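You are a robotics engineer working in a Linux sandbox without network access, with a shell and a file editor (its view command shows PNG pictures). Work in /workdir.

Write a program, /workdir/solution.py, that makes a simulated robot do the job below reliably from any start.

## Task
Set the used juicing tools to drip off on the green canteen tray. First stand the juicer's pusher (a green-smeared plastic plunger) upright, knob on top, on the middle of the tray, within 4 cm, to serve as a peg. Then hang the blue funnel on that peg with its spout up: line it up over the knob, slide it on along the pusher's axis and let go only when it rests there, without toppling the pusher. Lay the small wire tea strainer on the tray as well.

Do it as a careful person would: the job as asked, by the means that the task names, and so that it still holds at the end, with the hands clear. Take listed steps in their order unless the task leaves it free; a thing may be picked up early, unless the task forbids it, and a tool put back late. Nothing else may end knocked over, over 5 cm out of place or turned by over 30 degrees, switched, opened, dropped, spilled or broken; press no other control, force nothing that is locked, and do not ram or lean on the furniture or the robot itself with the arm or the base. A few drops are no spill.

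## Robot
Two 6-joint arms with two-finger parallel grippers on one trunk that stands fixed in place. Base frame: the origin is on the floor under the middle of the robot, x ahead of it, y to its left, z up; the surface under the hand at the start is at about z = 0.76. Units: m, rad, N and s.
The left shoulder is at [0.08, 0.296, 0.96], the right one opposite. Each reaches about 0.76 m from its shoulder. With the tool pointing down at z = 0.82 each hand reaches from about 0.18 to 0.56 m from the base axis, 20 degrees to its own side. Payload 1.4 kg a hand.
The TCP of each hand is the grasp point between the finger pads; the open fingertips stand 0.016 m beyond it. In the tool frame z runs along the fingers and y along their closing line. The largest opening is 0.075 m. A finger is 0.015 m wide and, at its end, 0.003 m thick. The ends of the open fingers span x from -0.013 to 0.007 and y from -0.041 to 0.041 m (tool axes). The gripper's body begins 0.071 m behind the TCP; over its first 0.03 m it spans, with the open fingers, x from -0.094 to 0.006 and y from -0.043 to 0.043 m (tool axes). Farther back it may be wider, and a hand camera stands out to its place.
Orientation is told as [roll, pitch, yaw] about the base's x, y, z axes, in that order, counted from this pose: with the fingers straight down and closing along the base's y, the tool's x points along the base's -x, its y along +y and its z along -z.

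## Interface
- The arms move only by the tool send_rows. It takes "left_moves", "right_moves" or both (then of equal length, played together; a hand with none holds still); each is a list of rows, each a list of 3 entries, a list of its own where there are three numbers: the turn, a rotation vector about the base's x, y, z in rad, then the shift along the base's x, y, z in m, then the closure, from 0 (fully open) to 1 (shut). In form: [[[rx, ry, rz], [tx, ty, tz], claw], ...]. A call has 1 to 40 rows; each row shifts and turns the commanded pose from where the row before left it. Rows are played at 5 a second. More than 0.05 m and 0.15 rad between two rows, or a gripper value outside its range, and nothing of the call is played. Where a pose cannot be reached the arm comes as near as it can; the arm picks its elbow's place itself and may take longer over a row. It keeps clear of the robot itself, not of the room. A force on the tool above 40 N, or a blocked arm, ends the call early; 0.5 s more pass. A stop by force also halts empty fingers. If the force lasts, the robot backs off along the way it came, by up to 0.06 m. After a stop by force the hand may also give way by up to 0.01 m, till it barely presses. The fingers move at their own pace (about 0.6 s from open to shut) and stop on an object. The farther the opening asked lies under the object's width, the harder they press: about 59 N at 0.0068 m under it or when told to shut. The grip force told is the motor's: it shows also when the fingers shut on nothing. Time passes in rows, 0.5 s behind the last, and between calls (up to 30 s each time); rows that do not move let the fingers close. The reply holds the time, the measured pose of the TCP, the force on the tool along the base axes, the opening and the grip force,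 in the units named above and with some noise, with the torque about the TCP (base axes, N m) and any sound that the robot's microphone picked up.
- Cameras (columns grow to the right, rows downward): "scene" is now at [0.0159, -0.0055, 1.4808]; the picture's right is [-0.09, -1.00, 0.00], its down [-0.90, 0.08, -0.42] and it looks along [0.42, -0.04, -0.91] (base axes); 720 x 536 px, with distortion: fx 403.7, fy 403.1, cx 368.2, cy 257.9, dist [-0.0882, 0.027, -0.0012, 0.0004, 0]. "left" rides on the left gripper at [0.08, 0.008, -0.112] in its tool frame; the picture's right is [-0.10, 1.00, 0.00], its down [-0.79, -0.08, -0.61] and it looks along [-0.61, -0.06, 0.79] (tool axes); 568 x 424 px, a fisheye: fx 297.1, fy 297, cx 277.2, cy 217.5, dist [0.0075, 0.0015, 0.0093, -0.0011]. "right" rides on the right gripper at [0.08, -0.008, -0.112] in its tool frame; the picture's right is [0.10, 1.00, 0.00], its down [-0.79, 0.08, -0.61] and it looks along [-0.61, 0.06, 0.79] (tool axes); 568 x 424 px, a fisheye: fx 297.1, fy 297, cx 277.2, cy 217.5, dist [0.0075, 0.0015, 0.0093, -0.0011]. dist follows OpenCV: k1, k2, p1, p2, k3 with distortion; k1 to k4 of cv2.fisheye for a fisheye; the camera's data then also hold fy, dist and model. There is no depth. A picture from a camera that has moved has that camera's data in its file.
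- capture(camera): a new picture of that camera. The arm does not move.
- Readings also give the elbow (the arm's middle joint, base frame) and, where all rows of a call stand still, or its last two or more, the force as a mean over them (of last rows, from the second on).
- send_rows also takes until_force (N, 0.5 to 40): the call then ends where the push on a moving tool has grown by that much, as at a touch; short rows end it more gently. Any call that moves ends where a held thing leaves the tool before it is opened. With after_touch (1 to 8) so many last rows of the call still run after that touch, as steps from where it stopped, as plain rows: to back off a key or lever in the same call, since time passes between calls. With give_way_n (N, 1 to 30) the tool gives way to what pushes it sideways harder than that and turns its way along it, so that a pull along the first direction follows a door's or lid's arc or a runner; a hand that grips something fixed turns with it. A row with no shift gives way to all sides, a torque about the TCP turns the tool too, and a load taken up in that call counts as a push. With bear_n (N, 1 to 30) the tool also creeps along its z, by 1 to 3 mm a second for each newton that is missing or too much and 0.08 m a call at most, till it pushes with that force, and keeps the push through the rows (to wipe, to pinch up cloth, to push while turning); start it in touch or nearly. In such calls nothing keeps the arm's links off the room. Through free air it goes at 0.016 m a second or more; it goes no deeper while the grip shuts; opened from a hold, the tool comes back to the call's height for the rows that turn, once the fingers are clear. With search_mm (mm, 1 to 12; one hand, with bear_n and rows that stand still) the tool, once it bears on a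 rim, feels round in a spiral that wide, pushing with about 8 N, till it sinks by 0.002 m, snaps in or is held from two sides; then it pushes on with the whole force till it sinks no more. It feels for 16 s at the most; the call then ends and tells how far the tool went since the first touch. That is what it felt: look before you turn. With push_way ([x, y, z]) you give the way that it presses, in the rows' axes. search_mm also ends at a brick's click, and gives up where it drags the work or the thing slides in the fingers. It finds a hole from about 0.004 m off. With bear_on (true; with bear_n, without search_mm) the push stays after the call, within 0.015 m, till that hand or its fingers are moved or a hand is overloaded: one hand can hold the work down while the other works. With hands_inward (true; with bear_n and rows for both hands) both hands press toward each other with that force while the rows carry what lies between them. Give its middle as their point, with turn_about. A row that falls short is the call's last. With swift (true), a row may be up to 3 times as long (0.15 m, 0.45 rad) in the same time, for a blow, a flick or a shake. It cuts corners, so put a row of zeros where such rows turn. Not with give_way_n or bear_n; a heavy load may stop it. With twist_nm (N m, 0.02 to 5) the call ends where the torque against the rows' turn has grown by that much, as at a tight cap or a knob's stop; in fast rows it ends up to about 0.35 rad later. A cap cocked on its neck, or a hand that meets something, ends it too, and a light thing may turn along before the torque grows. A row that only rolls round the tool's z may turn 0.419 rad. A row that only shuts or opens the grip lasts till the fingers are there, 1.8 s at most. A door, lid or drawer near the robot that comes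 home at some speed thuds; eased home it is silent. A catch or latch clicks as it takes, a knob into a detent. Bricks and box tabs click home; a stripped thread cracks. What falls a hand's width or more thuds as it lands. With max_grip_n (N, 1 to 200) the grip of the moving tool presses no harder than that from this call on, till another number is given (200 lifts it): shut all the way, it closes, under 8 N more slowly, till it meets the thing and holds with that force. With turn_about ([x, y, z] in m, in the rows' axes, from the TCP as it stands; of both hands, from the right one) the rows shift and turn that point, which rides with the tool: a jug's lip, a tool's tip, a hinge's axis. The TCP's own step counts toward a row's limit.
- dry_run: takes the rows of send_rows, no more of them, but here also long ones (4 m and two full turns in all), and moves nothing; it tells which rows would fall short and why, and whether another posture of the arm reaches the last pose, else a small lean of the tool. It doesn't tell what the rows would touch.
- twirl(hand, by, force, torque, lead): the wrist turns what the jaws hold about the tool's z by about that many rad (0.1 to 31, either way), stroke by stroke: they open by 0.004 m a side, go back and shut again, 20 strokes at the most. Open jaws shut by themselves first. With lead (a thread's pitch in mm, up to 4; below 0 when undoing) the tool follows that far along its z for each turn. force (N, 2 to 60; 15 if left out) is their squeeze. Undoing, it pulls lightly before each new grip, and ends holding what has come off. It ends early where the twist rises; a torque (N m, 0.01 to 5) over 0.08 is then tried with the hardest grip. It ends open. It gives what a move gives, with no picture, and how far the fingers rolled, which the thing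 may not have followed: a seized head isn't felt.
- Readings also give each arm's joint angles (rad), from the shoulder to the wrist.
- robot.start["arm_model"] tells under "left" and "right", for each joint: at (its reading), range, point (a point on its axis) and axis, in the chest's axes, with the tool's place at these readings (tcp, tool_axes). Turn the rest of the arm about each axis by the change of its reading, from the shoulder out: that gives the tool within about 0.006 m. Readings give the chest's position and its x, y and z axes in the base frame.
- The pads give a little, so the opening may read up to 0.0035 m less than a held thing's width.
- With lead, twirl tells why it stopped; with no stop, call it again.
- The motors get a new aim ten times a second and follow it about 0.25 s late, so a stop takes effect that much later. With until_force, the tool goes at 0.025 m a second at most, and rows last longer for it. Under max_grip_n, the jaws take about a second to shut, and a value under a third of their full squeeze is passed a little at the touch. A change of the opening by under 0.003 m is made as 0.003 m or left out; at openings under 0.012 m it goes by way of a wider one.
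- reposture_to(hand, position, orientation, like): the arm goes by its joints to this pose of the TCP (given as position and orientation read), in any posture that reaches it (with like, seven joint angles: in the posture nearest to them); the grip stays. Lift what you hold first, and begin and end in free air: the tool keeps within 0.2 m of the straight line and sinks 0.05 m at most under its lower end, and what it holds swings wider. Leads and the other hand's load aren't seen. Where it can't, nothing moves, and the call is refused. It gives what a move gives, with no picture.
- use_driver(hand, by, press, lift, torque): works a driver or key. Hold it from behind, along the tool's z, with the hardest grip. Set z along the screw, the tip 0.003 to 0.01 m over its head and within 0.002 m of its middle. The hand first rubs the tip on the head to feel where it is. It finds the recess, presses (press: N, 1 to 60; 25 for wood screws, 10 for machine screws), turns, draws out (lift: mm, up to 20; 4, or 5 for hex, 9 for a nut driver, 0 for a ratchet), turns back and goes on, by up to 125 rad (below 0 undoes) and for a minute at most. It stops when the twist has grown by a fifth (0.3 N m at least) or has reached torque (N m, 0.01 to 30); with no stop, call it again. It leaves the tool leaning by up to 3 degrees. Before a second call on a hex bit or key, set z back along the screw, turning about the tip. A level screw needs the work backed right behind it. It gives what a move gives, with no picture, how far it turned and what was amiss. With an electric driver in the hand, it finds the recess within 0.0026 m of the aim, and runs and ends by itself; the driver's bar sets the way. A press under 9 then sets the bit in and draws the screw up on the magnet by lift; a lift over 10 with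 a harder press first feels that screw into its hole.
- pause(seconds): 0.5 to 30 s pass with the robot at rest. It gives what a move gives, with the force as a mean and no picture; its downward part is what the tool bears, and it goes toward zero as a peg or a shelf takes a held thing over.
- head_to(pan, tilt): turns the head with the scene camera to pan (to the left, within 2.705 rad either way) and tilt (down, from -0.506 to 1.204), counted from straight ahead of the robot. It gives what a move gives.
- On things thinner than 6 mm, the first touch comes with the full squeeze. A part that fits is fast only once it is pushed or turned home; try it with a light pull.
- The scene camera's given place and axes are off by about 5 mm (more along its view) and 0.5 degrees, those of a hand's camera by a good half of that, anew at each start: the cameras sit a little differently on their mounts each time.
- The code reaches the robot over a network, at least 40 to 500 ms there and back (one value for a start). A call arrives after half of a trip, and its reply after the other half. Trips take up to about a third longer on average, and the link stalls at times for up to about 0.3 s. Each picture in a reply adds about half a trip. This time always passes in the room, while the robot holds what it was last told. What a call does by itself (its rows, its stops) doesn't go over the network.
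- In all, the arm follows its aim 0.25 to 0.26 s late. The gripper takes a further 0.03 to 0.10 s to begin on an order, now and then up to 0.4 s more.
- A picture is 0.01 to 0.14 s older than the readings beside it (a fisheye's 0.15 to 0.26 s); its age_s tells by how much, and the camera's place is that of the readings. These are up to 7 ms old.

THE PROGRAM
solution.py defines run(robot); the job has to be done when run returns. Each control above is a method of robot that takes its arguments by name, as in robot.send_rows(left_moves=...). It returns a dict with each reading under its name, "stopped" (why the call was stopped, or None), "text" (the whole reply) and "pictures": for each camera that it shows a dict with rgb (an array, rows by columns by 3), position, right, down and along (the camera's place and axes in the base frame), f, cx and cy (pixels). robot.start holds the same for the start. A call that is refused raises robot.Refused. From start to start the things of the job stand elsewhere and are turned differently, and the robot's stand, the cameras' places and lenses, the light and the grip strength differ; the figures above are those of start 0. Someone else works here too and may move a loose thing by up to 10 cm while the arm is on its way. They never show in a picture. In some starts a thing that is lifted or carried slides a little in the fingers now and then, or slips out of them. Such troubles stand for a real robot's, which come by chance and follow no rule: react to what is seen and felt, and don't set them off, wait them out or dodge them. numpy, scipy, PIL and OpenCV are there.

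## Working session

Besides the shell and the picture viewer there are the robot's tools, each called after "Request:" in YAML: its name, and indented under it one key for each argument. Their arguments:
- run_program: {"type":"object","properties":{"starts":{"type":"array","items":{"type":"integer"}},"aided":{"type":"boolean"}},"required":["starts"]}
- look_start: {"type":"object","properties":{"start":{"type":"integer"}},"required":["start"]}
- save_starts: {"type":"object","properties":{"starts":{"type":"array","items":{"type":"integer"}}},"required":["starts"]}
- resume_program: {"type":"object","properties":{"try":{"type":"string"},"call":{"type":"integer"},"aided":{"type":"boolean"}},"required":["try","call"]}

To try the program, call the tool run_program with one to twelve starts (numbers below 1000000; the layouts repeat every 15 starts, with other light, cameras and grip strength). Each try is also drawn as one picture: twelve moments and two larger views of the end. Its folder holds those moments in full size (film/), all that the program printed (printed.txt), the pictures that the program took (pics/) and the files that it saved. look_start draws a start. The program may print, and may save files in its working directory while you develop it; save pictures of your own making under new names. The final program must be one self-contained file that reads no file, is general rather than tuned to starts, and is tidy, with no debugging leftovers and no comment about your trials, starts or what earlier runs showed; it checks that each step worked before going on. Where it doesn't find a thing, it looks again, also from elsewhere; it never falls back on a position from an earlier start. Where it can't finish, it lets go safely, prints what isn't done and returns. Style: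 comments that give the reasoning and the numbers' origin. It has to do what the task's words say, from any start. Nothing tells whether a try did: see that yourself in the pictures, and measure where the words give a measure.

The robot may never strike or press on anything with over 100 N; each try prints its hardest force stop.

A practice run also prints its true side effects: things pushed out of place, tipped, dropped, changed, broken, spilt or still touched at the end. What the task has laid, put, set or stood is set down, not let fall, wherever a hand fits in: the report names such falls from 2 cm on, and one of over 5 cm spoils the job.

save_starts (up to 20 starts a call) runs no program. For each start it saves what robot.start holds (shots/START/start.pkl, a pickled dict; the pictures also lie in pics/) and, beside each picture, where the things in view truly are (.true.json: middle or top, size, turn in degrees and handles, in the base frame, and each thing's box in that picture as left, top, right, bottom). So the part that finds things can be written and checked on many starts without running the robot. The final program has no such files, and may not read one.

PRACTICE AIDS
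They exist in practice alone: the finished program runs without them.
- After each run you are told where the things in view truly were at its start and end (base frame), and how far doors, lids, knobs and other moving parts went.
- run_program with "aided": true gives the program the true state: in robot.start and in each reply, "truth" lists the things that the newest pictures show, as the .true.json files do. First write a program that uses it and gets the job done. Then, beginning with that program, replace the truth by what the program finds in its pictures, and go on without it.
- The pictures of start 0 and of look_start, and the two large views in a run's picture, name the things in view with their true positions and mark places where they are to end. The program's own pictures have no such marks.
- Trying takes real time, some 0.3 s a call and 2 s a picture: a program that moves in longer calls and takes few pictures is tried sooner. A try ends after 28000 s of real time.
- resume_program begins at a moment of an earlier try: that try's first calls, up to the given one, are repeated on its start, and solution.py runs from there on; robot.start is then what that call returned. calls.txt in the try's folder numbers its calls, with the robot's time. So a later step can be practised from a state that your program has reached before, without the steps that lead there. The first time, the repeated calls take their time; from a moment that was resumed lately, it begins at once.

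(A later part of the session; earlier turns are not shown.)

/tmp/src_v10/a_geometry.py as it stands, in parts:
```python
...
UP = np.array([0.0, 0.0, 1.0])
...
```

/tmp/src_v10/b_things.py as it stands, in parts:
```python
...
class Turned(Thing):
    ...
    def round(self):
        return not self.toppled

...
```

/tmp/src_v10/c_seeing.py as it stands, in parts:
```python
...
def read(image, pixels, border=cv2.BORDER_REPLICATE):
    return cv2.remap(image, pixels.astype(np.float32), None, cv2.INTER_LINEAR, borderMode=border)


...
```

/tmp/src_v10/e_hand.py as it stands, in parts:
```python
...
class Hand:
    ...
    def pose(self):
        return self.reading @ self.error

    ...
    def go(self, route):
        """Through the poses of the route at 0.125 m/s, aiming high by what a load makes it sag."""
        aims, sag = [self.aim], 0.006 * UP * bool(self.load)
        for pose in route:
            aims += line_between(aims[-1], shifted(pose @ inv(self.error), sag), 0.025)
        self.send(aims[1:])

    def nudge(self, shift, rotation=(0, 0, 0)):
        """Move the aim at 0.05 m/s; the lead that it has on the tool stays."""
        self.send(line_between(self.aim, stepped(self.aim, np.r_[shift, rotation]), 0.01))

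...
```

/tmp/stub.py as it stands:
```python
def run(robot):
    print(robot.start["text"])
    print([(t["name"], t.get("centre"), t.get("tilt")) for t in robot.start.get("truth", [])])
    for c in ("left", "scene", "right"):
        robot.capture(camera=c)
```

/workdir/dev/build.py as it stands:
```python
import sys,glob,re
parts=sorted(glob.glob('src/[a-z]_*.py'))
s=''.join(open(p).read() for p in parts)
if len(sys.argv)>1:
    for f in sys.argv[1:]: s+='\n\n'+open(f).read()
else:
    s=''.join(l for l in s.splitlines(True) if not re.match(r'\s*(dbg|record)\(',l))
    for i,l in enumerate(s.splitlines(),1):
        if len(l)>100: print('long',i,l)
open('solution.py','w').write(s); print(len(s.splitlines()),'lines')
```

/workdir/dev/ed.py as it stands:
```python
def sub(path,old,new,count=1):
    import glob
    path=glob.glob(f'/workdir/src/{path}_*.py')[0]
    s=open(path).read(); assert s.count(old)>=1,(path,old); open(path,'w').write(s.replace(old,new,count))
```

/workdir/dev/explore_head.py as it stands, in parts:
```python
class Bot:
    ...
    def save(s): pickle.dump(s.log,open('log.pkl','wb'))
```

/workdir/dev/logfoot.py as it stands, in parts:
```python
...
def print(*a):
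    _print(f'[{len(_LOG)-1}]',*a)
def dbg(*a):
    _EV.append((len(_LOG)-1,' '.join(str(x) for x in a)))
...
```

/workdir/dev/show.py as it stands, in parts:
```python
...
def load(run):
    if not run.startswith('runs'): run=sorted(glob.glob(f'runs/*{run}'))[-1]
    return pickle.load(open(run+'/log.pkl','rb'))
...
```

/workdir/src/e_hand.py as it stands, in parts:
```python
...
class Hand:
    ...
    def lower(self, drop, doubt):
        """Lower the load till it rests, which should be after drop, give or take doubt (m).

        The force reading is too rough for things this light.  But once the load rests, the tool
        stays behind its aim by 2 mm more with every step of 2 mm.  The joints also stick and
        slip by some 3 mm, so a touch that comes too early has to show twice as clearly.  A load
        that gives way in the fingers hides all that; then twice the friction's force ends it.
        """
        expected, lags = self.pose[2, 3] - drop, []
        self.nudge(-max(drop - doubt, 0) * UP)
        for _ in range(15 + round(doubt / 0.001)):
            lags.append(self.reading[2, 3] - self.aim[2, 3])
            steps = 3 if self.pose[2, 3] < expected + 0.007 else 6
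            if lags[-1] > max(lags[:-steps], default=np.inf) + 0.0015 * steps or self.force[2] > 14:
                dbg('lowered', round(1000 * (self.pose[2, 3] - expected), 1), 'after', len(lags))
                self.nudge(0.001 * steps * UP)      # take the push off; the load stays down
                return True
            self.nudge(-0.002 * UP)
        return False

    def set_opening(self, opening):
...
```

Request:
resume_program:
  try: "028_start122"
  call: 222
  aided: true

```text
start 122: the program ran to its end; ended at 368 s after 3 calls; force stops 0; side effects: none; picture: runs/030_start122/film.png
truly, at the start (base frame, m): juicer pusher middle [0.652, 0.178, 0.833], turned 76.0 degrees; serving tray top [0.49, -0.14, 0.764], turned -90.0 degrees; funnel middle [0.491, 0.176, 0.822], turned -33.0 degrees; tea strainer middle [0.338, 0.186, 0.784], turned 98.0 degrees; pulp lump middle [0.458, 0.351, 0.795], turned 160.0 degrees; pulp lump middle [0.455, 0.371, 0.792], turned 99.0 degrees; pulp lump middle [0.459, 0.35, 0.779], turned -39.0 degrees; pulp box middle [0.456, 0.367, 0.805], turned -90.0 degrees; pulp lump middle [0.458, 0.379, 0.78], turned -89.0 degrees; pulp lump middle [0.488, 0.349, 0.789], turned -108.0 degrees; pulp lump middle [0.487, 0.379, 0.797], turned -149.0 degrees; canteen tray middle [0.49, -0.14, 0.771], turned -90.0 degrees; sealer drawer middle [0.416, -0.512, 0.822], slid to 0.0 (shut 0.0, open 0.125); sealer plate middle [0.441, -0.512, 0.944], slid to -0.0 (shut 0.0, open 0.026); pulp lump middle [0.487, 0.383, 0.782], turned 10.0 degrees; cup sealer middle [0.452, -0.507, 0.97], turned -90.0 degrees
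truly, at the end (base frame, m): juicer pusher middle [0.496, -0.143, 0.837], turned 7.0 degrees; serving tray top [0.49, -0.14, 0.764], turned -90.0 degrees; funnel middle [0.503, -0.149, 0.914], turned -34.0 degrees; tea strainer middle [0.349, 0.185, 0.784], turned 97.0 degrees; tool drawer middle [0.488, 0.2, 0.647], slid to 0.0 (shut 0.0, open 0.34); pulp box middle [0.456, 0.367, 0.805], turned -90.0 degrees; right juicer latch middle [0.539, 0.283, 0.89], turned to 0.0 degrees (shut 0.0, open 28.0); juicer middle [0.584, 0.367, 0.835], turned -90.0 degrees; canteen tray middle [0.49, -0.14, 0.771], turned -90.0 degrees; juicer strainer middle [0.59, 0.361, 0.889], turned -90.0 degrees; juicer lid middle [0.562, 0.367, 0.947], turned -90.0 degrees; film roll middle [0.456, -0.512, 1.152], turned to -0.0 degrees (shut 0.0, open 360.0); left juicer latch middle [0.539, 0.451, 0.89], turned to 0.0 degrees (shut 0.0, open 28.0); sealer plate middle [0.441, -0.512, 0.944], slid to -0.0 (shut 0.0, open 0.026); cup sealer middle [0.452, -0.507, 0.97], turned -90.0 degrees; juicer cord middle [0.732, 0.269, 0.775]
truly, parts that move: sealer drawer slides from 0 (shut) to 125 (open) mm: 0 at the start, 0 to 0 on the way, 0 at the end; sealer plate slides from 0 (shut) to 26 (open) mm: -0 at the start, -0 to -0 on the way, -0 at the end; right juicer latch turns from 0 (shut) to 28 (open) degrees: 0 at the start, 0 to 0 on the way, 0 at the end; tool drawer slides from 0 (shut) to 340 (open) mm: 0 at the start, 0 to 0 on the way, 0 at the end; left juicer latch turns from 0 (shut) to 28 (open) degrees: 0 at the start, 0 to 0 on the way, 0 at the end; film roll turns from 0 (shut) to 360 (open) degrees: -0 at the start, -0 to -0 on the way, -0 at the end
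t: 366.1
left_position: [0.3543, 0.1515, 0.7864]
left_orientation: [0.11, -0.405, -1.515]
left_ft_force: [-0.8, 0.2, 1.0]
left_mean force: [-0.56, 0.2, 1.2]
left_torque: [0.01, 0.05, -0.02]
left_grip_width: 0.045
left_finger_force: 0.0
left_joint angles: [0.428, 0.333, 0.0, 2.29, 0.222, 1.271, -1.019]
left_elbow: [0.157, 0.2561, 1.209]
left hand out of reach, approached as far as the arm can: row 1 (row 1: the arm can't take that pose from this posture; short by 0.0 m and 0.052 rad)
right_position: [0.2345, -0.2386, 1.0748]
right_orientation: [0.033, -0.496, 0.373]
right_ft_force: [0.1, -0.9, 0.4]
right_mean force: [0.2, 0.16, 0.09]
right_torque: [0.03, 0.02, 0.03]
right_grip_width: 0.075
right_finger_force: 0.1
right_joint angles: [0.291, -0.525, 0.0, 1.847, 1.33, 1.499, -0.073]
right_elbow: [-0.0483, -0.332, 1.1881]
left joints allow a turn about the tool's z of: [1.047, -3.316]
chest position: [-0.0, 0.0, 0.9598]
chest axes: [[1.0, 0.0, 0.0], [0.0, 1.0, 0.0], [0.0, 0.0, 1.0]]
head pan, tilt: [0.101, 1.0]
[('juicer pusher', [0.496, -0.143, 0.837], 0), ('serving tray', None, None), ('funnel', [0.503, -0.149, 0.914], 4), ('tea strainer', [0.349, 0.185, 0.784], 3), ('tool drawer', [0.488, 0.2, 0.647], None), ('pulp box', [0.456, 0.367, 0.805], 0), ('right juicer latch', [0.539, 0.283, 0.89], None), ('juicer', [0.584, 0.367, 0.835], 0), ('canteen tray', [0.49, -0.14, 0.771], 0), ('juicer strainer', [0.59, 0.361, 0.889], 0), ('juicer lid', [0.562, 0.367, 0.947], 0), ('film roll', [0.456, -0.512, 1.152], None), ('left juicer latch', [0.539, 0.451, 0.89], None), ('sealer plate', [0.441, -0.512, 0.944], None), ('cup sealer', [0.452, -0.507, 0.97], 0), ('juicer cord', [0.732, 0.269, 0.775], None)]
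```

```bash
cd /workdir && cp solution.py /tmp/stub.py && cp /tmp/solution_028.py solution.py && ls -t runs | head -3
```

```text
030_start122
029_start122
028_start122
```

```bash
cd /workdir && cp /tmp/stub.py solution.py; python3 - <<'EOF'
import pickle,glob
s=pickle.load(open(sorted(glob.glob('shots/*/start.pkl'))[0],'rb'))
for j in s['arm_model']['left']['joints'] if 'joints' in s['arm_model']['left'] else s['arm_model']['left']:
    print(j)
EOF
sed -n '/^class Arm/,/^def [a-z_]*(/p' src/d_planning.py | head -150
```

```text
at
range
point
axis
slides
tcp
tool_axes
class Arm:
    """Joint 1 turns an upright plane and joints 2 to 4 swing in it.  The axes of joints 5 and 6
    meet in the wrist, which lies in that plane too, so a pose gives the posture directly."""
    # With less reach to spare the elbow is nearly straight (under 0.43 rad).  Then the joints'
    # friction reads as a large force, and the arm no longer follows its aim.
    least_spare = 0.012

    def __init__(self, start, side):
        model, chest = start["arm_model"][side], np.array(start["chest position"])
        real = [0, 1, 3, 4, 5, 6]       # the third of the seven joints is a dummy
        points, axis = np.array(model["point"])[real] + chest, np.array(model["axis"][6])
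        tool = frame(model["tcp"] + chest, np.transpose(model["tool_axes"]))
        wrist = points[5] + axis * ((points[4] - points[5]) @ axis)
        self.base = np.r_[points[0, :2], points[1, 2]]
        self.lengths = norm(np.diff([self.base, *points[1:4], wrist], axis=0), axis=1)
        self.wrist = placed(inv(tool), wrist)
        ranges, at = np.array(model["range"])[real[1:]], np.array(model["at"])[real[1:]]
        self.half_ranges = np.diff(ranges)[:, 0] / 2
        self.centres = self.posture(tool[None])[1][0] + ranges.mean(1) - at
        self.centres[3:] = 0            # the wrist's joints turn equally far either way

    def posture(self, poses):
        """Shoulder, elbow, joint 4 and wrist; the angles of joints 2 to 6; the reach to spare."""
        offset, upper, fore, neck = self.lengths
        x, _, z, wrist = np.moveaxis(poses[:, :3] @ frame(self.wrist), -1, 0)
        out = (wrist - self.base) * [1, 1, 0]
        out /= norm(out, axis=1)[:, None]

        def way(dip):
            return out * np.cos(dip)[:, None] - UP * np.sin(dip)[:, None]

        def dip_of(vector):
            return np.arctan2(-vector[:, 2], (vector * out).sum(1))

        shoulder, knuckle = self.base + offset * out, wrist - neck * way(dip_of(z))
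        span = norm(knuckle - shoulder, axis=1)
        bend = np.arccos(np.clip((span ** 2 - upper ** 2 - fore ** 2) / (2 * upper * fore), -1, 1))
        dip = dip_of(knuckle - shoulder) - np.arctan2(fore * np.sin(bend),
                                                      upper + fore * np.cos(bend))
        swing = np.arcsin(np.clip(np.cross(out, z)[:, 2], -1, 1))
        roll = np.arccos(np.clip((x * way(dip_of(z) + np.pi / 2)).sum(1), -1, 1))
        return (np.stack([shoulder, shoulder + upper * way(dip), knuckle, wrist], 1),
                np.c_[dip, bend, dip_of(z) - dip - bend, swing, roll], upper + fore - span)

    def within_reach(self, poses):
        """The poses, drawn in towards the shoulder where they would stretch the elbow."""
        joints, _, spare = self.posture(poses)
        inward = joints[:, 0] - joints[:, 2]
        shifts = inward * (np.maximum(self.least_spare - spare, 0) / norm(inward, axis=1))[:, None]
        return [shifted(pose, shift) for pose, shift in zip(poses, shifts)]

    def links(self, poses):
        """The links as balls, and the leeway to the arm's limits, scaled to compare with gaps:
        0.05 m of reach or 0.3 rad of a joint is as good as a gap of 0.03 m."""
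        joints, angles, spare = self.posture(poses)
        free = (self.half_ranges - np.abs(angles - self.centres)).min(1)
        shares = np.array([0.25, 0.5, 0.75, 1])[:, None, None]
        centres = joints[:, None, :-1] + shares * np.diff(joints, axis=1)[:, None]
        centres = centres.reshape(len(poses), -1, 3)
        radii = np.full((*centres.shape[:2], 1), 0.045)     # the links are under 0.09 m thick
        return np.dstack([centres, radii]), np.minimum(0.6 * (spare - self.least_spare), 0.1 * free)


class Room:
    """What has to be kept clear of: upright boxes and the surfaces of things."""

    def __init__(self, boxes, things):
        self.boxes = np.array(boxes)
        self.tree = cKDTree(np.concatenate([thing.cloud() for thing in things]))
        self.tray = next(thing for thing in things if type(thing) is Tray)

    def heights(self, points):
        """For each point its height over the counter or the tray's floor."""
        on_tray = self.tray.margin(points[..., None, :]) > -0.01
        return points[..., 2] - COUNTER_Z - Tray.floor * on_tray

    def gaps(self, points):
        """For each point the gap to the nearest obstacle but the counter and the tray's floor."""
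        to_things = self.tree.query(points, distance_upper_bound=0.12)[0]
        return np.minimum(gaps_to_boxes(points, self.boxes), to_things)


def find_route(start, goal, passable, carrying):
```

Request:
resume_program:
  try: "028_start122"
  call: 223
  aided: true

```text
start 122: the program ran to its end; ended at 369 s after 3 calls; force stops 1, the hardest at 40 N; side effects: none; picture: runs/031_start122/film.png
truly, at the start (base frame, m): juicer pusher middle [0.652, 0.178, 0.833], turned 76.0 degrees; serving tray top [0.49, -0.14, 0.764], turned -90.0 degrees; funnel middle [0.491, 0.176, 0.822], turned -33.0 degrees; tea strainer middle [0.338, 0.186, 0.784], turned 98.0 degrees; pulp lump middle [0.458, 0.351, 0.795], turned 160.0 degrees; pulp lump middle [0.455, 0.371, 0.792], turned 99.0 degrees; pulp lump middle [0.459, 0.35, 0.779], turned -39.0 degrees; pulp box middle [0.456, 0.367, 0.805], turned -90.0 degrees; pulp lump middle [0.458, 0.379, 0.78], turned -89.0 degrees; pulp lump middle [0.488, 0.349, 0.789], turned -108.0 degrees; pulp lump middle [0.487, 0.379, 0.797], turned -149.0 degrees; canteen tray middle [0.49, -0.14, 0.771], turned -90.0 degrees; sealer drawer middle [0.416, -0.512, 0.822], slid to 0.0 (shut 0.0, open 0.125); sealer plate middle [0.441, -0.512, 0.944], slid to -0.0 (shut 0.0, open 0.026); pulp lump middle [0.487, 0.383, 0.782], turned 10.0 degrees; cup sealer middle [0.452, -0.507, 0.97], turned -90.0 degrees
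truly, at the end (base frame, m): juicer pusher middle [0.496, -0.143, 0.837], turned 7.0 degrees; serving tray top [0.49, -0.14, 0.764], turned -90.0 degrees; funnel middle [0.503, -0.149, 0.914], turned -34.0 degrees; tea strainer middle [0.349, 0.185, 0.784], turned 97.0 degrees; tool drawer middle [0.488, 0.2, 0.647], slid to 0.0 (shut 0.0, open 0.34); pulp box middle [0.456, 0.367, 0.805], turned -90.0 degrees; right juicer latch middle [0.539, 0.283, 0.89], turned to 0.0 degrees (shut 0.0, open 28.0); juicer middle [0.584, 0.367, 0.835], turned -90.0 degrees; juicer strainer middle [0.59, 0.361, 0.889], turned -90.0 degrees; canteen tray middle [0.49, -0.14, 0.771], turned -90.0 degrees; juicer lid middle [0.562, 0.367, 0.947], turned -90.0 degrees; film roll middle [0.456, -0.512, 1.152], turned to -0.0 degrees (shut 0.0, open 360.0); left juicer latch middle [0.539, 0.451, 0.89], turned to 0.0 degrees (shut 0.0, open 28.0); sealer plate middle [0.441, -0.512, 0.944], slid to -0.0 (shut 0.0, open 0.026); cup sealer middle [0.452, -0.507, 0.97], turned -90.0 degrees; juicer cord middle [0.732, 0.269, 0.775]
truly, parts that move: sealer drawer slides from 0 (shut) to 125 (open) mm: 0 at the start, 0 to 0 on the way, 0 at the end; sealer plate slides from 0 (shut) to 26 (open) mm: -0 at the start, -0 to -0 on the way, -0 at the end; tool drawer slides from 0 (shut) to 340 (open) mm: 0 at the start, 0 to 0 on the way, 0 at the end; right juicer latch turns from 0 (shut) to 28 (open) degrees: 0 at the start, 0 to 0 on the way, 0 at the end; film roll turns from 0 (shut) to 360 (open) degrees: -0 at the start, -0 to -0 on the way, -0 at the end; left juicer latch turns from 0 (shut) to 28 (open) degrees: 0 at the start, 0 to 0 on the way, 0 at the end
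t: 367.3
left_position: [0.3498, 0.1542, 0.7821]
left_orientation: [0.11, -0.405, -1.515]
left_ft_force: [-1.3, 0.4, 0.7]
left_torque: [0.03, 0.03, -0.05]
left_grip_width: 0.045
left_finger_force: 0.0
left_joint angles: [0.424, 0.332, 0.0, 2.318, 0.197, 1.269, -1.023]
left_elbow: [0.156, 0.2559, 1.21]
right_position: [0.2345, -0.2385, 1.0748]
right_orientation: [0.033, -0.496, 0.373]
right_ft_force: [0.0, -1.5, -1.9]
right_torque: [0.01, -0.04, 0.03]
right_grip_width: 0.075
right_finger_force: 0.0
right_joint angles: [0.291, -0.525, 0.0, 1.847, 1.33, 1.499, -0.073]
right_elbow: [-0.0479, -0.3319, 1.1881]
left joints allow a turn about the tool's z of: [1.047, -3.316]
chest position: [-0.0, 0.0, 0.9598]
chest axes: [[1.0, 0.0, 0.0], [0.0, 1.0, 0.0], [0.0, 0.0, 1.0]]
head pan, tilt: [0.101, 1.0]
stops so far: 1, the hardest at 40 N
stopped in row 2 (left hand): the force on the tool passed its limit at 40 N (the readings are from after the stop); the commanded pose is now the measured one
[('juicer pusher', [0.496, -0.143, 0.837], 0), ('serving tray', None, None), ('funnel', [0.503, -0.149, 0.914], 4), ('tea strainer', [0.349, 0.185, 0.784], 3), ('tool drawer', [0.488, 0.2, 0.647], None), ('pulp box', [0.456, 0.367, 0.805], 0), ('right juicer latch', [0.539, 0.283, 0.89], None), ('juicer', [0.584, 0.367, 0.835], 0), ('juicer strainer', [0.59, 0.361, 0.889], 0), ('canteen tray', [0.49, -0.14, 0.771], 0), ('juicer lid', [0.562, 0.367, 0.947], 0), ('film roll', [0.456, -0.512, 1.152], None), ('left juicer latch', [0.539, 0.451, 0.89], None), ('sealer plate', [0.441, -0.512, 0.944], None), ('cup sealer', [0.452, -0.507, 0.97], 0), ('juicer cord', [0.732, 0.269, 0.775], None)]
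```

```bash
cd /workdir && cp /tmp/solution_028.py solution.py && ls runs/031_start122/pics runs/030_start122/pics
```

```text
runs/030_start122/pics:
259_left.json
259_left.png
260_scene.json
260_scene.png
261_right.json
261_right.png

runs/031_start122/pics:
261_left.json
261_left.png
262_scene.json
262_scene.png
263_right.json
263_right.png
```

```bash
cd /workdir && python3 - <<'EOF'
import pickle,glob,numpy as np
from PIL import Image
s=pickle.load(open(sorted(glob.glob('shots/*/start.pkl'))[0],'rb'))
m=s['arm_model']['left']
for k in ('at','range','point','axis'): print(k, np.round(m[k],3).tolist())
a=[Image.open(f'runs/030_start122/pics/{n}.png').convert('RGB') for n in ('259_left','260_scene','261_right')]
W=sum(i.width for i in a); H=max(i.height for i in a)
o=Image.new('RGB',(W,H)); x=0
for i in a: o.paste(i,(x,0)); x+=i.width
o.save('dev/m.png')
EOF
cat runs/030_start122/calls.txt | tail -5
```

```text
at [0.218, 0.898, 0.0, 0.905, 1.335, 1.573, 0.212]
range [[-2.583, 3.019], [-1.536, 2.059], [0.0, 0.0], [0.035, 3.054], [-1.536, 1.536], [0.035, 3.107], [-2.059, 2.059]]
point [[0.06, 0.3, -0.041], [0.08, 0.296, 0.0], [0.08, 0.296, 0.0], [0.281, 0.251, 0.165], [0.527, 0.196, 0.167], [0.566, 0.188, 0.093], [0.528, 0.196, 0.057]]
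axis [[0.0, 0.0, -1.0], [0.216, 0.976, 0.0], [0.0, 0.0, 0.0], [0.216, 0.976, 0.0], [0.216, 0.976, 0.0], [0.976, -0.216, 0.004], [-0.004, -0.002, 1.0]]
221 364.2 s send_rows
222 366.1 s send_rows
223 366.4 s capture
224 367.0 s capture
225 367.6 s capture
```

View /workdir/dev/m.png

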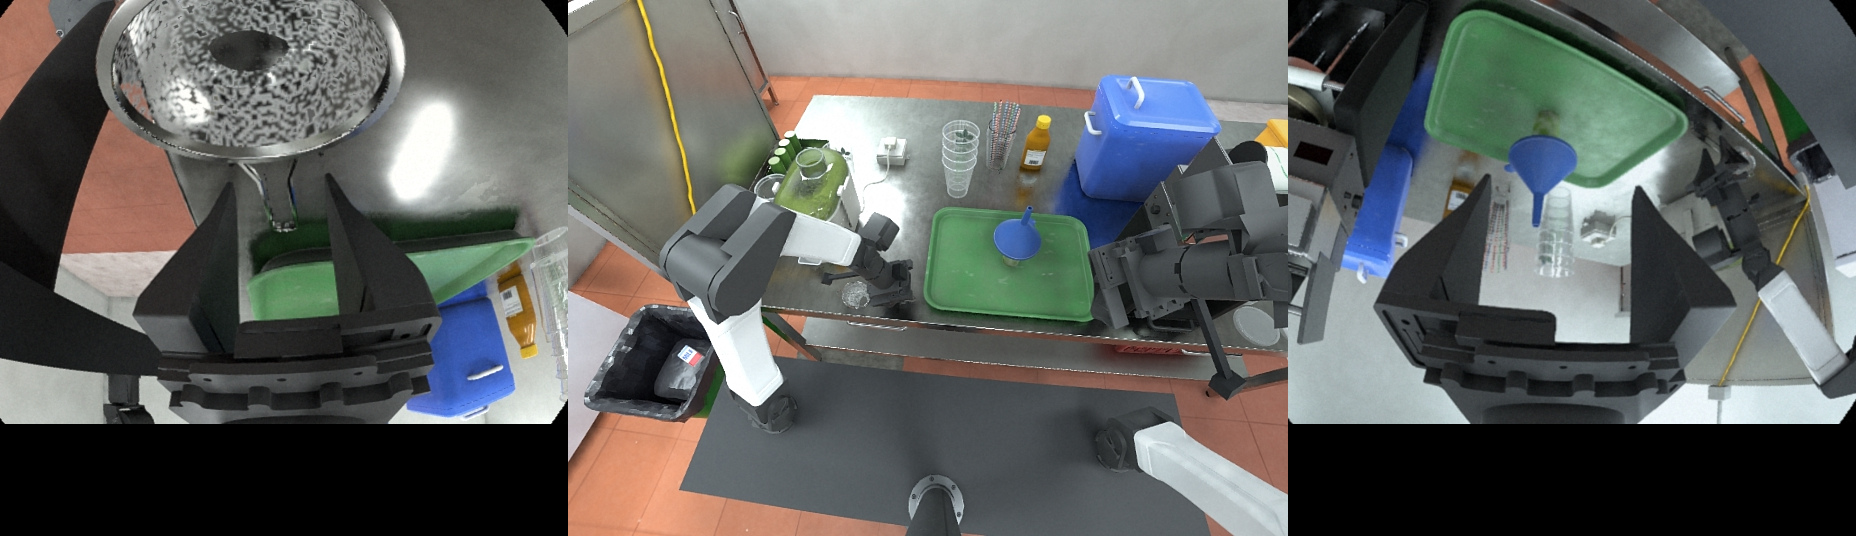

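```bash
cd /workdir && cat > solution.py <<'EOF'
import numpy as np
def show(i, r):
    print(i, np.round(r["left_position"], 4), np.round(r["left_orientation"], 3), np.round(r["left_ft_force"], 1), r["left_grip_width"], r["stopped"],
          [l for l in r["text"].splitlines() if "reach" in l or "heard" in l or "stop" in l])
def run(robot):
    show(-1, robot.start)
    z = [[0, 0, 0], [0, 0, 0], 1]
    for i in range(75):
        r = robot.send_rows(left_moves=[[[0, 0, 0], [0, 0, -0.002], 1], z, z])
        show(i, r)
    z = [[0, 0, 0], [0, 0, 0], 0.4]
    show(100, robot.send_rows(left_moves=[z, z, z]))
    show(101, robot.send_rows(left_moves=[[[0, 0, 0], [0, 0.003, 0.009], 0.4]] * 8 + [z, z]))
EOF
```

```text
(no output)
```

Request:
resume_program:
  try: "028_start122"
  call: 147
  aided: true

```text
start 122: the program ran to its end; ended at 371 s after 77 calls; force stops 0; side effects: none; picture: runs/032_start122/film.png
truly, at the start (base frame, m): juicer pusher middle [0.652, 0.178, 0.833], turned 76.0 degrees; serving tray top [0.49, -0.14, 0.764], turned -90.0 degrees; funnel middle [0.491, 0.176, 0.822], turned -33.0 degrees; tea strainer middle [0.338, 0.186, 0.784], turned 98.0 degrees; pulp lump middle [0.458, 0.351, 0.795], turned 160.0 degrees; pulp lump middle [0.455, 0.371, 0.792], turned 99.0 degrees; pulp lump middle [0.459, 0.35, 0.779], turned -39.0 degrees; pulp box middle [0.456, 0.367, 0.805], turned -90.0 degrees; pulp lump middle [0.458, 0.379, 0.78], turned -89.0 degrees; pulp lump middle [0.488, 0.349, 0.789], turned -108.0 degrees; pulp lump middle [0.487, 0.379, 0.797], turned -149.0 degrees; canteen tray middle [0.49, -0.14, 0.771], turned -90.0 degrees; sealer drawer middle [0.416, -0.512, 0.822], slid to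 0.0 (shut 0.0, open 0.125); sealer plate middle [0.441, -0.512, 0.944], slid to -0.0 (shut 0.0, open 0.026); pulp lump middle [0.487, 0.383, 0.782], turned 10.0 degrees; cup sealer middle [0.452, -0.507, 0.97], turned -90.0 degrees
truly, at the end (base frame, m): juicer pusher middle [0.496, -0.143, 0.837], turned 7.0 degrees; serving tray top [0.49, -0.14, 0.764], turned -90.0 degrees; funnel middle [0.503, -0.149, 0.914], turned -34.0 degrees; tea strainer middle [0.349, 0.185, 0.784], turned 97.0 degrees; pulp box middle [0.456, 0.367, 0.805], turned -90.0 degrees; tool drawer middle [0.488, 0.2, 0.647], slid to 0.0 (shut 0.0, open 0.34); right juicer latch middle [0.539, 0.283, 0.89], turned to 0.0 degrees (shut 0.0, open 28.0); juicer middle [0.584, 0.367, 0.835], turned -90.0 degrees; juicer lid middle [0.562, 0.367, 0.947], turned -90.0 degrees; juicer strainer middle [0.59, 0.361, 0.889], turned -90.0 degrees; left juicer latch middle [0.539, 0.451, 0.89], turned to 0.0 degrees (shut 0.0, open 28.0); film roll middle [0.456, -0.512, 1.152], turned to -0.0 degrees (shut 0.0, open 360.0); sealer plate middle [0.441, -0.512, 0.944], slid to -0.0 (shut 0.0, open 0.026); canteen tray middle [0.49, -0.14, 0.771], turned -90.0 degrees; cup sealer middle [0.452, -0.507, 0.97], turned -90.0 degrees; plastic cup middle [0.591, 0.504, 0.823], turned 110.0 degrees
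truly, parts that move: sealer drawer slides from 0 (shut) to 125 (open) mm: 0 at the start, 0 to 0 on the way, 0 at the end; sealer plate slides from 0 (shut) to 26 (open) mm: -0 at the start, -0 to -0 on the way, -0 at the end; right juicer latch turns from 0 (shut) to 28 (open) degrees: 0 at the start, 0 to 0 on the way, 0 at the end; tool drawer slides from 0 (shut) to 340 (open) mm: 0 at the start, 0 to 0 on the way, 0 at the end; left juicer latch turns from 0 (shut) to 28 (open) degrees: 0 at the start, 0 to 0 on the way, 0 at the end; film roll turns from 0 (shut) to 360 (open) degrees: -0 at the start, -0 to -0 on the way, -0 at the end
 0.0169 None []
48 [0.3496 0.1536 0.8235] [ 0.098 -0.403 -1.511] [ 0.8 -1.   4.4] 0.0169 None []
49 [0.3497 0.1535 0.8216] [ 0.101 -0.405 -1.513] [0.2 0.1 5.7] 0.0169 None []
50 [0.3499 0.1537 0.8196] [ 0.101 -0.403 -1.513] [-0.6  0.   6. ] 0.0169 None []
51 [0.3503 0.1536 0.8181] [ 0.101 -0.403 -1.513] [-0.4  0.2  5.6] 0.0169 None []
52 [0.3505 0.1533 0.8161] [ 0.101 -0.405 -1.513] [ 0.3 -1.1  5.1] 0.0169 None []
53 [0.3506 0.153  0.8152] [ 0.099 -0.407 -1.513] [-0.8 -0.2  5.9] 0.0169 None []
54 [0.3506 0.1528 0.8122] [ 0.101 -0.407 -1.513] [ 0.6 -0.5  6. ] 0.0169 None []
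55 [0.3508 0.1529 0.8099] [ 0.101 -0.405 -1.513] [ 0.3 -1.1  6.3] 0.0169 None []
56 [0.3511 0.1529 0.8074] [ 0.101 -0.405 -1.513] [-0.1 -0.9  5.5] 0.0169 None []
57 [0.3512 0.1528 0.8059] [ 0.101 -0.405 -1.513] [0.2 0.  6.4] 0.0169 None []
58 [0.3512 0.1532 0.8036] [ 0.101 -0.405 -1.513] [-0.2 -1.2  5.6] 0.0169 None []
59 [0.3515 0.1531 0.8027] [ 0.101 -0.403 -1.513] [ 0.6 -1.1  6.3] 0.0169 None []
60 [0.3516 0.153  0.801 ] [ 0.101 -0.403 -1.513] [-0.1 -1.2  6.4] 0.0169 None []
61 [0.3518 0.1523 0.7993] [ 0.099 -0.405 -1.513] [ 0.9 -1.1  7.3] 0.0169 None []
62 [0.3518 0.1521 0.7973] [ 0.101 -0.407 -1.513] [ 0.  -2.   6.9] 0.0169 None []
63 [0.3521 0.152  0.7944] [ 0.101 -0.407 -1.513] [-0.2 -1.3  6.2] 0.0169 None []
64 [0.3524 0.1523 0.7924] [ 0.1   -0.405 -1.513] [ 0.9 -0.9  6.3] 0.0169 None []
65 [0.3524 0.1524 0.7905] [ 0.103 -0.405 -1.513] [-0.1 -1.6  7.1] 0.0169 None []
66 [0.3523 0.1525 0.7894] [ 0.103 -0.405 -1.513] [-2.4 -2.4  8.4] 0.0169 None []
67 [0.3524 0.1527 0.7886] [ 0.103 -0.403 -1.513] [-1.6 -0.2  8.5] 0.0169 None []
68 [0.3528 0.1526 0.7878] [ 0.106 -0.403 -1.513] [-0.4  0.2  9.1] 0.017 None []
69 [0.3531 0.1528 0.7863] [ 0.106 -0.403 -1.513] [-1.2 -0.7 10.5] 0.017 None []
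70 [0.3535 0.1525 0.7852] [ 0.108 -0.403 -1.513] [-0.7 -0.4 12.7] 0.017 None []
71 [0.3536 0.1524 0.7849] [ 0.108 -0.403 -1.513] [-1.9  0.2 13.7] 0.017 None []
72 [0.3538 0.1526 0.7847] [ 0.108 -0.403 -1.513] [-2.3 -0.4 16.3] 0.017 None []
73 [0.3541 0.1524 0.7845] [ 0.11  -0.405 -1.513] [-3.4  0.3 16. ] 0.017 None []
74 [0.3544 0.1524 0.7843] [ 0.11  -0.405 -1.513] [-4.4  0.6 18.7] 0.017 None []
100 [0.3541 0.1519 0.7864] [ 0.108 -0.405 -1.513] [0.  0.5 0.9] 0.045 None ["left hand out of reach, approached as far as the arm can: row 1 (row 1: the arm can't take that pose from this posture; short by 0.0 m and 0.052 rad)"]
101 [0.3376 0.1826 0.8272] [ 0.093 -0.403 -1.508] [ 0.6 -0.9 -2.5] 0.045 None []
```

```bash
cd /workdir && cp solution.py /tmp/stub2.py && cp /tmp/solution_028.py solution.py && cut -c1-260 runs/032_start122/printed.txt
```

```text
-1 [0.3437 0.1605 0.9098] [ 0.061 -0.37  -1.494] [ 2.5 -1.6 -0.4] 0.0169 None []
0 [0.342  0.1614 0.9077] [ 0.056 -0.366 -1.492] [ 1.5 -1.4 -0.2] 0.0169 None []
1 [0.3416 0.1615 0.9071] [ 0.056 -0.366 -1.491] [ 1.8 -2.1 -0.4] 0.0169 None []
2 [0.3419 0.1604 0.9057] [ 0.059 -0.368 -1.494] [ 1.5 -1.   1.4] 0.0169 None []
3 [0.3428 0.1605 0.905 ] [ 0.063 -0.37  -1.496] [ 0.9 -0.1  0.8] 0.0169 None []
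4 [0.3432 0.1599 0.9036] [ 0.066 -0.372 -1.498] [0.  0.4 1.2] 0.0169 None []
5 [0.3436 0.1597 0.9018] [ 0.07  -0.373 -1.498] [ 0.8 -0.3  1.4] 0.0169 None []
6 [0.3439 0.1599 0.9   ] [ 0.07  -0.373 -1.498] [-0.5 -0.2  1.7] 0.0169 None []
7 [0.3437 0.1602 0.898 ] [ 0.07  -0.373 -1.498] [-0.1 -0.4  1. ] 0.0169 None []
8 [0.3424 0.1604 0.8957] [ 0.068 -0.373 -1.498] [-1.6 -0.3  2.1] 0.0169 None []
9 [0.3435 0.1598 0.8935] [ 0.07  -0.373 -1.497] [-0.3 -0.1  2.1] 0.0169 None []
10 [0.3438 0.1599 0.8916] [ 0.068 -0.374 -1.498] [-0.3 -0.3  1.1] 0.0169 None []
11 [0.3436 0.16   0.8899] [ 0.068 -0.374 -1.498] [ 0.3 -0.1  1.7] 0.0169 None []
12 [0.3429 0.16   0.8876] [ 0.068 -0.374 -1.498] [0.6 0.2 2.1] 0.0169 None []
13 [0.3433 0.1609 0.8855] [ 0.068 -0.374 -1.496] [-0.5 -0.5  0.7] 0.0169 None []
14 [0.3426 0.1611 0.8841] [ 0.068 -0.374 -1.496] [-0.8 -0.8  1.4] 0.0169 None []
15 [0.3426 0.1609 0.8823] [ 0.068 -0.374 -1.498] [-0.9 -0.5  1. ] 0.0169 None []
16 [0.3428 0.1607 0.8807] [ 0.07  -0.374 -1.498] [-0.4 -0.5  1. ] 0.0169 None []
17 [0.3431 0.1607 0.878 ] [ 0.07  -0.374 -1.498] [-0.4 -0.3  1.6] 0.0169 None []
18 [0.343  0.1606 0.876 ] [ 0.068 -0.374 -1.498] [-0.2 -0.3  1.7] 0.0169 None []
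19 [0.3431 0.1606 0.8742] [ 0.068 -0.374 -1.498] [-0.7 -0.1  1.3] 0.0169 None []
20 [0.343  0.1603 0.8721] [ 0.07  -0.374 -1.498] [-0.3 -0.5  1.7] 0.0169 None []
21 [0.3435 0.16   0.87  ] [ 0.07  -0.374 -1.498] [-0.2  0.5  1.5] 0.0169 None []
22 [0.3428 0.1603 0.868 ] [ 0.068 -0.374 -1.497] [-0.5  0.   1.2] 0.0169 None []
23 [0.3422 0.1606 0.8648] [ 0.066 -0.371 -1.497] [-1.1  0.2  1.8] 0.0169 None []
24 [0.3423 0.1598 0.8646] [ 0.068 -0.374 -1.499] [0.6 0.3 2.7] 0.0169 None []
25 [0.3429 0.1607 0.8645] [ 0.07  -0.373 -1.497] [ 0.3 -1.1  3.7] 0.0169 None []
26 [0.3428 0.1602 0.8643] [ 0.07  -0.373 -1.496] [-0.3  0.   5.5] 0.0169 None []
27 [0.3431 0.1605 0.8641] [ 0.07  -0.373 -1.496] [-0.5  0.4  7.2] 0.0169 None []
28 [0.3433 0.1602 0.8637] [ 0.072 -0.375 -1.494] [-0.9  0.1  7.8] 0.0169 None []
29 [0.3437 0.1594 0.863 ] [ 0.073 -0.38  -1.492] [-0.3 -0.1  8.5] 0.0169 None []
30 [0.3439 0.1573 0.8615] [ 0.079 -0.391 -1.494] [-0.5  0.3  8. ] 0.0169 None []
31 [0.3445 0.1563 0.8602] [ 0.078 -0.396 -1.494] [-1.1  0.1  8.1] 0.0169 None []
32 [0.3448 0.155  0.8587] [ 0.075 -0.403 -1.494] [-1.4 -0.5  7.9] 0.0169 None []
33 [0.3464 0.1533 0.8555] [ 0.077 -0.412 -1.497] [-0.7  0.2  7.8] 0.0169 None []
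34 [0.3468 0.1524 0.8535] [ 0.078 -0.412 -1.499] [-0.3  0.3  7.6] 0.0169 None []
35 [0.3477 0.1524 0.8496] [ 0.086 -0.412 -1.501] [ 0.2 -0.4  5.8] 0.0169 None []
36 [0.3483 0.1525 0.8477] [ 0.086 -0.412 -1.503] [-0.8 -1.7  5.4] 0.0169 None []
37 [0.3484 0.1529 0.8464] [ 0.089 -0.412 -1.506] [-0.4 -0.6  5.5] 0.0169 None []
38 [0.349  0.1523 0.8429] [ 0.087 -0.41  -1.506] [ 0.3 -1.3  5.8] 0.0169 None []
39 [0.3492 0.1523 0.8415] [ 0.089 -0.41  -1.508] [ 0.3 -2.3  5.9] 0.0169 None []
40 [0.3494 0.1532 0.838 ] [ 0.089 -0.403 -1.506] [ 1.2 -0.4  4.8] 0.0169 None []
41 [0.3494 0.1536 0.8369] [ 0.091 -0.405 -1.508] [-0.3 -1.2  5.5] 0.0169 None []
42 [0.3497 0.1534 0.8351] [ 0.092 -0.405 -1.509] [-0.3 -1.2  5.1] 0.0169 None []
43 [0.3497 0.1532 0.8328] [ 0.092 -0.405 -1.509] [-0.5 -0.8  4.9] 0.0169 None []
44 [0.3496 0.1537 0.8309] [ 0.094 -0.405 -1.512] [-0.5 -1.1  4.7] 0.0169 None []
45 [0.3497 0.1537 0.8286] [ 0.096 -0.405 -1.512] [ 0.4 -1.3  5.2] 0.0169 None []
46 [0.3496 0.1534 0.8269] [ 0.094 -0.403 -1.512] [ 0.2 -0.7  4.2] 0.0169 None []
47 [0.3496 0.1535 0.8251] [ 0.098 -0.405 -1.511] [1.1 0.  4.7] 0.0169 None []
48 [0.3496 0.1536 0.8235] [ 0.098 -0.403 -1.511] [ 0.8 -1.   4.4] 0.0169 None []
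49 [0.3497 0.1535 0.8216] [ 0.101 -0.405 -1.513] [0.2 0.1 5.7] 0.0169 None []
50 [0.3499 0.1537 0.8196] [ 0.101 -0.403 -1.513] [-0.6  0.   6. ] 0.0169 None []
51 [0.3503 0.1536 0.8181] [ 0.101 -0.403 -1.513] [-0.4  0.2  5.6] 0.0169 None []
52 [0.3505 0.1533 0.8161] [ 0.101 -0.405 -1.513] [ 0.3 -1.1  5.1] 0.0169 None []
53 [0.3506 0.153  0.8152] [ 0.099 -0.407 -1.513] [-0.8 -0.2  5.9] 0.0169 None []
54 [0.3506 0.1528 0.8122] [ 0.101 -0.407 -1.513] [ 0.6 -0.5  6. ] 0.0169 None []
55 [0.3508 0.1529 0.8099] [ 0.101 -0.405 -1.513] [ 0.3 -1.1  6.3] 0.0169 None []
56 [0.3511 0.1529 0.8074] [ 0.101 -0.405 -1.513] [-0.1 -0.9  5.5] 0.0169 None []
57 [0.3512 0.1528 0.8059] [ 0.101 -0.405 -1.513] [0.2 0.  6.4] 0.0169 None []
58 [0.3512 0.1532 0.8036] [ 0.101 -0.405 -1.513] [-0.2 -1.2  5.6] 0.0169 None []
59 [0.3515 0.1531 0.8027] [ 0.101 -0.403 -1.513] [ 0.6 -1.1  6.3] 0.0169 None []
60 [0.3516 0.153  0.801 ] [ 0.101 -0.403 -1.513] [-0.1 -1.2  6.4] 0.0169 None []
61 [0.3518 0.1523 0.7993] [ 0.099 -0.405 -1.513] [ 0.9 -1.1  7.3] 0.0169 None []
62 [0.3518 0.1521 0.7973] [ 0.101 -0.407 -1.513] [ 0.  -2.   6.9] 0.0169 None []
63 [0.3521 0.152  0.7944] [ 0.101 -0.407 -1.513] [-0.2 -1.3  6.2] 0.0169 None []
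64 [0.3524 0.1523 0.7924] [ 0.1   -0.405 -1.513] [ 0.9 -0.9  6.3] 0.0169 None []
65 [0.3524 0.1524 0.7905] [ 0.103 -0.405 -1.513] [-0.1 -1.6  7.1] 0.0169 None []
66 [0.3523 0.1525 0.7894] [ 0.103 -0.405 -1.513] [-2.4 -2.4  8.4] 0.0169 None []
67 [0.3524 0.1527 0.7886] [ 0.103 -0.403 -1.513] [-1.6 -0.2  8.5] 0.0169 None []
68 [0.3528 0.1526 0.7878] [ 0.106 -0.403 -1.513] [-0.4  0.2  9.1] 0.017 None []
69 [0.3531 0.1528 0.7863] [ 0.106 -0.403 -1.513] [-1.2 -0.7 10.5] 0.017 None []
70 [0.3535 0.1525 0.7852] [ 0.108 -0.403 -1.513] [-0.7 -0.4 12.7] 0.017 None []
71 [0.3536 0.1524 0.7849] [ 0.108 -0.403 -1.513] [-1.9  0.2 13.7] 0.017 None []
72 [0.3538 0.1526 0.7847] [ 0.108 -0.403 -1.513] [-2.3 -0.4 16.3] 0.017 None []
73 [0.3541 0.1524 0.7845] [ 0.11  -0.405 -1.513] [-3.4  0.3 16. ] 0.017 None []
74 [0.3544 0.1524 0.7843] [ 0.11  -0.405 -1.513] [-4.4  0.6 18.7] 0.017 None []
100 [0.3541 0.1519 0.7864] [ 0.108 -0.405 -1.513] [0.  0.5 0.9] 0.045 None ["left hand out of reach, approached as far as the arm can: row 1 (row 1: the arm can't take that pose from this posture; short by 0.0 m and 0.052 rad)"]
101 [0.3376 0.1826 0.8272] [ 0.093 -0.403 -1.508] [ 0.6 -0.9 -2.5] 0.045 None []
```

```bash
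cd /workdir && cat dev/ed.py && python3 - <<'EOF'
exec(open('/workdir/dev/ed.py').read())
sub('e', '''            if lags[-1] > max(lags[:-steps], default=np.inf) + 0.0015 * steps or self.force[2] > 14:
                dbg('lowered', round(1000 * (self.pose[2, 3] - expected), 1), 'after', len(lags))
                self.nudge(0.001 * steps * UP)      # take the push off; the load stays down
                return True
            self.nudge(-0.002 * UP)
        return False
''', '''            behind = lags[-1] - max(lags[:-steps], default=np.inf)
            if rests := behind > 0.0015 * steps or self.force[2] > 14:
                break
            self.nudge(-0.002 * UP)
        dbg('lowered', round(1000 * (self.pose[2, 3] - expected), 1), 'after', len(lags), 'lag', round(1000 * (lags[-1] - lags[0]), 1), self.force)
        # Take the push off, or the hand would jerk down on letting go.  0.002 m keep the load down.
        self.nudge(max(lags[-1] - lags[0] - 0.002, 0.003) * UP)
        return rests
''')
EOF
python3 dev/build.py dev/logfoot.py && cat dev/logfoot.py | head -60
```

```text
def sub(path,old,new,count=1):
    import glob
    path=glob.glob(f'/workdir/src/{path}_*.py')[0]
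    s=open(path).read(); assert s.count(old)>=1,(path,old); open(path,'w').write(s.replace(old,new,count))
1613 lines
# ---- practice logging
import pickle as _pk, traceback as _tb
_LOG=[]; _EV=[]
def _pack(rep):
    r=dict(rep)
    if r.get('pictures'):
        r['pictures']={k:dict(v,rgb=cv2.imencode('.png',v['rgb'],[cv2.IMWRITE_PNG_COMPRESSION,1])[1]) for k,v in r['pictures'].items()}
    return r
class _Spy:
    def __init__(s,robot):
        s._r=robot; s.start=robot.start; s.Refused=robot.Refused; _LOG.append(('start',{},_pack(robot.start)))
    def __getattr__(s,n):
        f=getattr(s._r,n)
        def g(**kw):
            rep=f(**kw); _LOG.append((n,kw,_pack(rep))); return rep
        return g
_print=print
def print(*a):
    _print(f'[{len(_LOG)-1}]',*a)
def dbg(*a):
    _EV.append((len(_LOG)-1,' '.join(str(x) for x in a)))
_FITS=[]
_vinit=View.__init__
def _vi(self,picture):
    _vinit(self,picture); self.call=len(_LOG)-1
View.__init__=_vi
def record(tag,views,things,hands=()):
    _FITS.append(dict(tag=tag,call=len(_LOG)-1,things={t.name:t.pose.copy() for t in things},
        hands={h.side:(h.pose,h.reading,h.aim) for h in hands},
        views=[dict(call=v.call,pose=v.pose.copy(),out={t.name:v.outline(t)[1].astype(np.float32) for t in things},
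                    sup={t.name:round(v.support(t),2) for t in things}) for v in views]))
_run=run
def run(robot):
    try: _run(_Spy(robot))
    except Exception: _print(_tb.format_exc()[-1500:])
    finally:
        _pk.dump(dict(log=_LOG,ev=_EV,fits=_FITS),open('log.pkl','wb'))

def _support(self, thing):
    """The share of the contour in view that lies on an edge."""
    points, edges, normals, weight = self.find_edges(thing, 3)
    miss = ((self.project(placed(thing.pose, points)) - edges) * normals).sum(1)
    return np.sum((np.abs(miss) < 1.1) & (weight > 0.25)) / max(len(points), 40)
View.support=_support
```

Request:
run_program:
  starts: [122]

```text
start 122: the program ran to its end; ended at 351 s after 201 calls; force stops 0; side effects: none; picture: runs/033_start122/film.png
truly, at the start (base frame, m): juicer pusher middle [0.652, 0.178, 0.833], turned 76.0 degrees; serving tray top [0.49, -0.14, 0.764], turned -90.0 degrees; funnel middle [0.491, 0.176, 0.822], turned -33.0 degrees; tea strainer middle [0.338, 0.186, 0.784], turned 98.0 degrees; pulp lump middle [0.458, 0.351, 0.795], turned 160.0 degrees; pulp lump middle [0.455, 0.371, 0.792], turned 99.0 degrees; pulp lump middle [0.459, 0.35, 0.779], turned -39.0 degrees; pulp box middle [0.456, 0.367, 0.805], turned -90.0 degrees; pulp lump middle [0.458, 0.379, 0.78], turned -89.0 degrees; pulp lump middle [0.488, 0.349, 0.789], turned -108.0 degrees; pulp lump middle [0.487, 0.379, 0.797], turned -149.0 degrees; canteen tray middle [0.49, -0.14, 0.771], turned -90.0 degrees; sealer drawer middle [0.416, -0.512, 0.822], slid to 0.0 (shut 0.0, open 0.125); sealer plate middle [0.441, -0.512, 0.944], slid to -0.0 (shut 0.0, open 0.026); pulp lump middle [0.487, 0.383, 0.782], turned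 10.0 degrees; cup sealer middle [0.452, -0.507, 0.97], turned -90.0 degrees
truly, at the end (base frame, m): juicer pusher middle [0.493, -0.148, 0.837], turned 6.0 degrees; serving tray top [0.49, -0.14, 0.764], turned -90.0 degrees; funnel middle [0.5, -0.153, 0.914], turned -33.0 degrees; tea strainer middle [0.463, -0.006, 0.788], turned 178.0 degrees; juicer lid middle [0.562, 0.367, 0.947], turned -90.0 degrees; pulp lump middle [0.458, 0.351, 0.795], turned 160.0 degrees; right juicer latch middle [0.539, 0.283, 0.89], turned to 0.0 degrees (shut 0.0, open 28.0); pulp lump middle [0.455, 0.371, 0.792], turned 99.0 degrees; pulp box middle [0.456, 0.367, 0.805], turned -90.0 degrees; film roll middle [0.456, -0.512, 1.152], turned to -0.0 degrees (shut 0.0, open 360.0); sealer plate middle [0.441, -0.512, 0.944], slid to -0.0 (shut 0.0, open 0.026); pulp lump middle [0.459, 0.35, 0.779], turned -39.0 degrees; pulp lump middle [0.458, 0.379, 0.78], turned -89.0 degrees; left juicer latch middle [0.539, 0.451, 0.89], turned to 0.0 degrees (shut 0.0, open 28.0); cup sealer middle [0.452, -0.507, 0.97], turned -90.0 degrees; pulp lump middle [0.488, 0.349, 0.789], turned -108.0 degrees
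truly, parts that move: sealer drawer slides from 0 (shut) to 125 (open) mm: 0 at the start, 0 to 0 on the way, 0 at the end; sealer plate slides from 0 (shut) to 26 (open) mm: -0 at the start, -0 to -0 on the way, -0 at the end; right juicer latch turns from 0 (shut) to 28 (open) degrees: 0 at the start, 0 to 0 on the way, 0 at the end; film roll turns from 0 (shut) to 360 (open) degrees: -0 at the start, -0 to -0 on the way, -0 at the end; left juicer latch turns from 0 (shut) to 28 (open) degrees: 0 at the start, 0 to 0 on the way, 0 at the end; sealer power switch turns from -10 (shut) to 10 (open) degrees: -10 at the start, -10 to -10 on the way, -10 at the end; golden syrup bottle flip lid turns from 0 (shut) to 150 (open) degrees: -0 at the start, -0 to -0 on the way, -0 at the end; tool drawer slides from 0 (shut) to 340 (open) mm: 0 at the start, 0 to 0 on the way, 0 at the end
[201] Done: all three tools are on the tray.
```

```bash
cd /workdir && python3 - <<'EOF'
import pickle
d=pickle.load(open('runs/033_start122/log.pkl','rb'))
for c,e in d['ev']:
    if e.split()[0] in ('plan','place','again','lowered','rests','width','detour'): print(c,e[:200])
EOF
```

```text
8 plan left pusher 0.035 site [0.   0.   0.14] lean 65 z [ 0.78  0.45 -0.42] x [-0.37 -0.21 -0.91] 36
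29 width 0.0306
32 place 0.06 [ 0.     0.     0.004  0.     0.    -1.222]
60 lowered -1.4 after 12 lag 5.4 [-0.2, -0.2, 2.7]
64 rests True [ 5.7 -9.2 -1.5 -2.9 -2.5  0.2]
72 plan right funnel 0.032 site [0.    0.    0.093] lean 55 z [ 0.53  0.63 -0.57] x [-0.37 -0.44 -0.82] 36
87 width 0.0165
90 place 0.062 [0.    0.    0.088 0.    0.    1.222]
113 lowered -1.3 after 8 lag 6.6 [-0.2, -0.1, 3.4]
117 rests True [ 5.8  0.9 -1.2 -0.  -1.4 -0.2]
127 plan left strainer 0.022 site [0.066 0.    0.023] lean 30 z [ 0.06 -0.5  -0.87] x [-0.11  0.86 -0.5 ] 108
138 width 0.0169
141 place 0.021 [-0.075  0.135  0.004  0.     0.     0.   ]
189 lowered -1.0 after 9 lag 7.4 [-0.4, -1.5, 4.8]
193 rests True [ 1.6 -1.5 -1.7 -0.  -0.8 -0.2]
```

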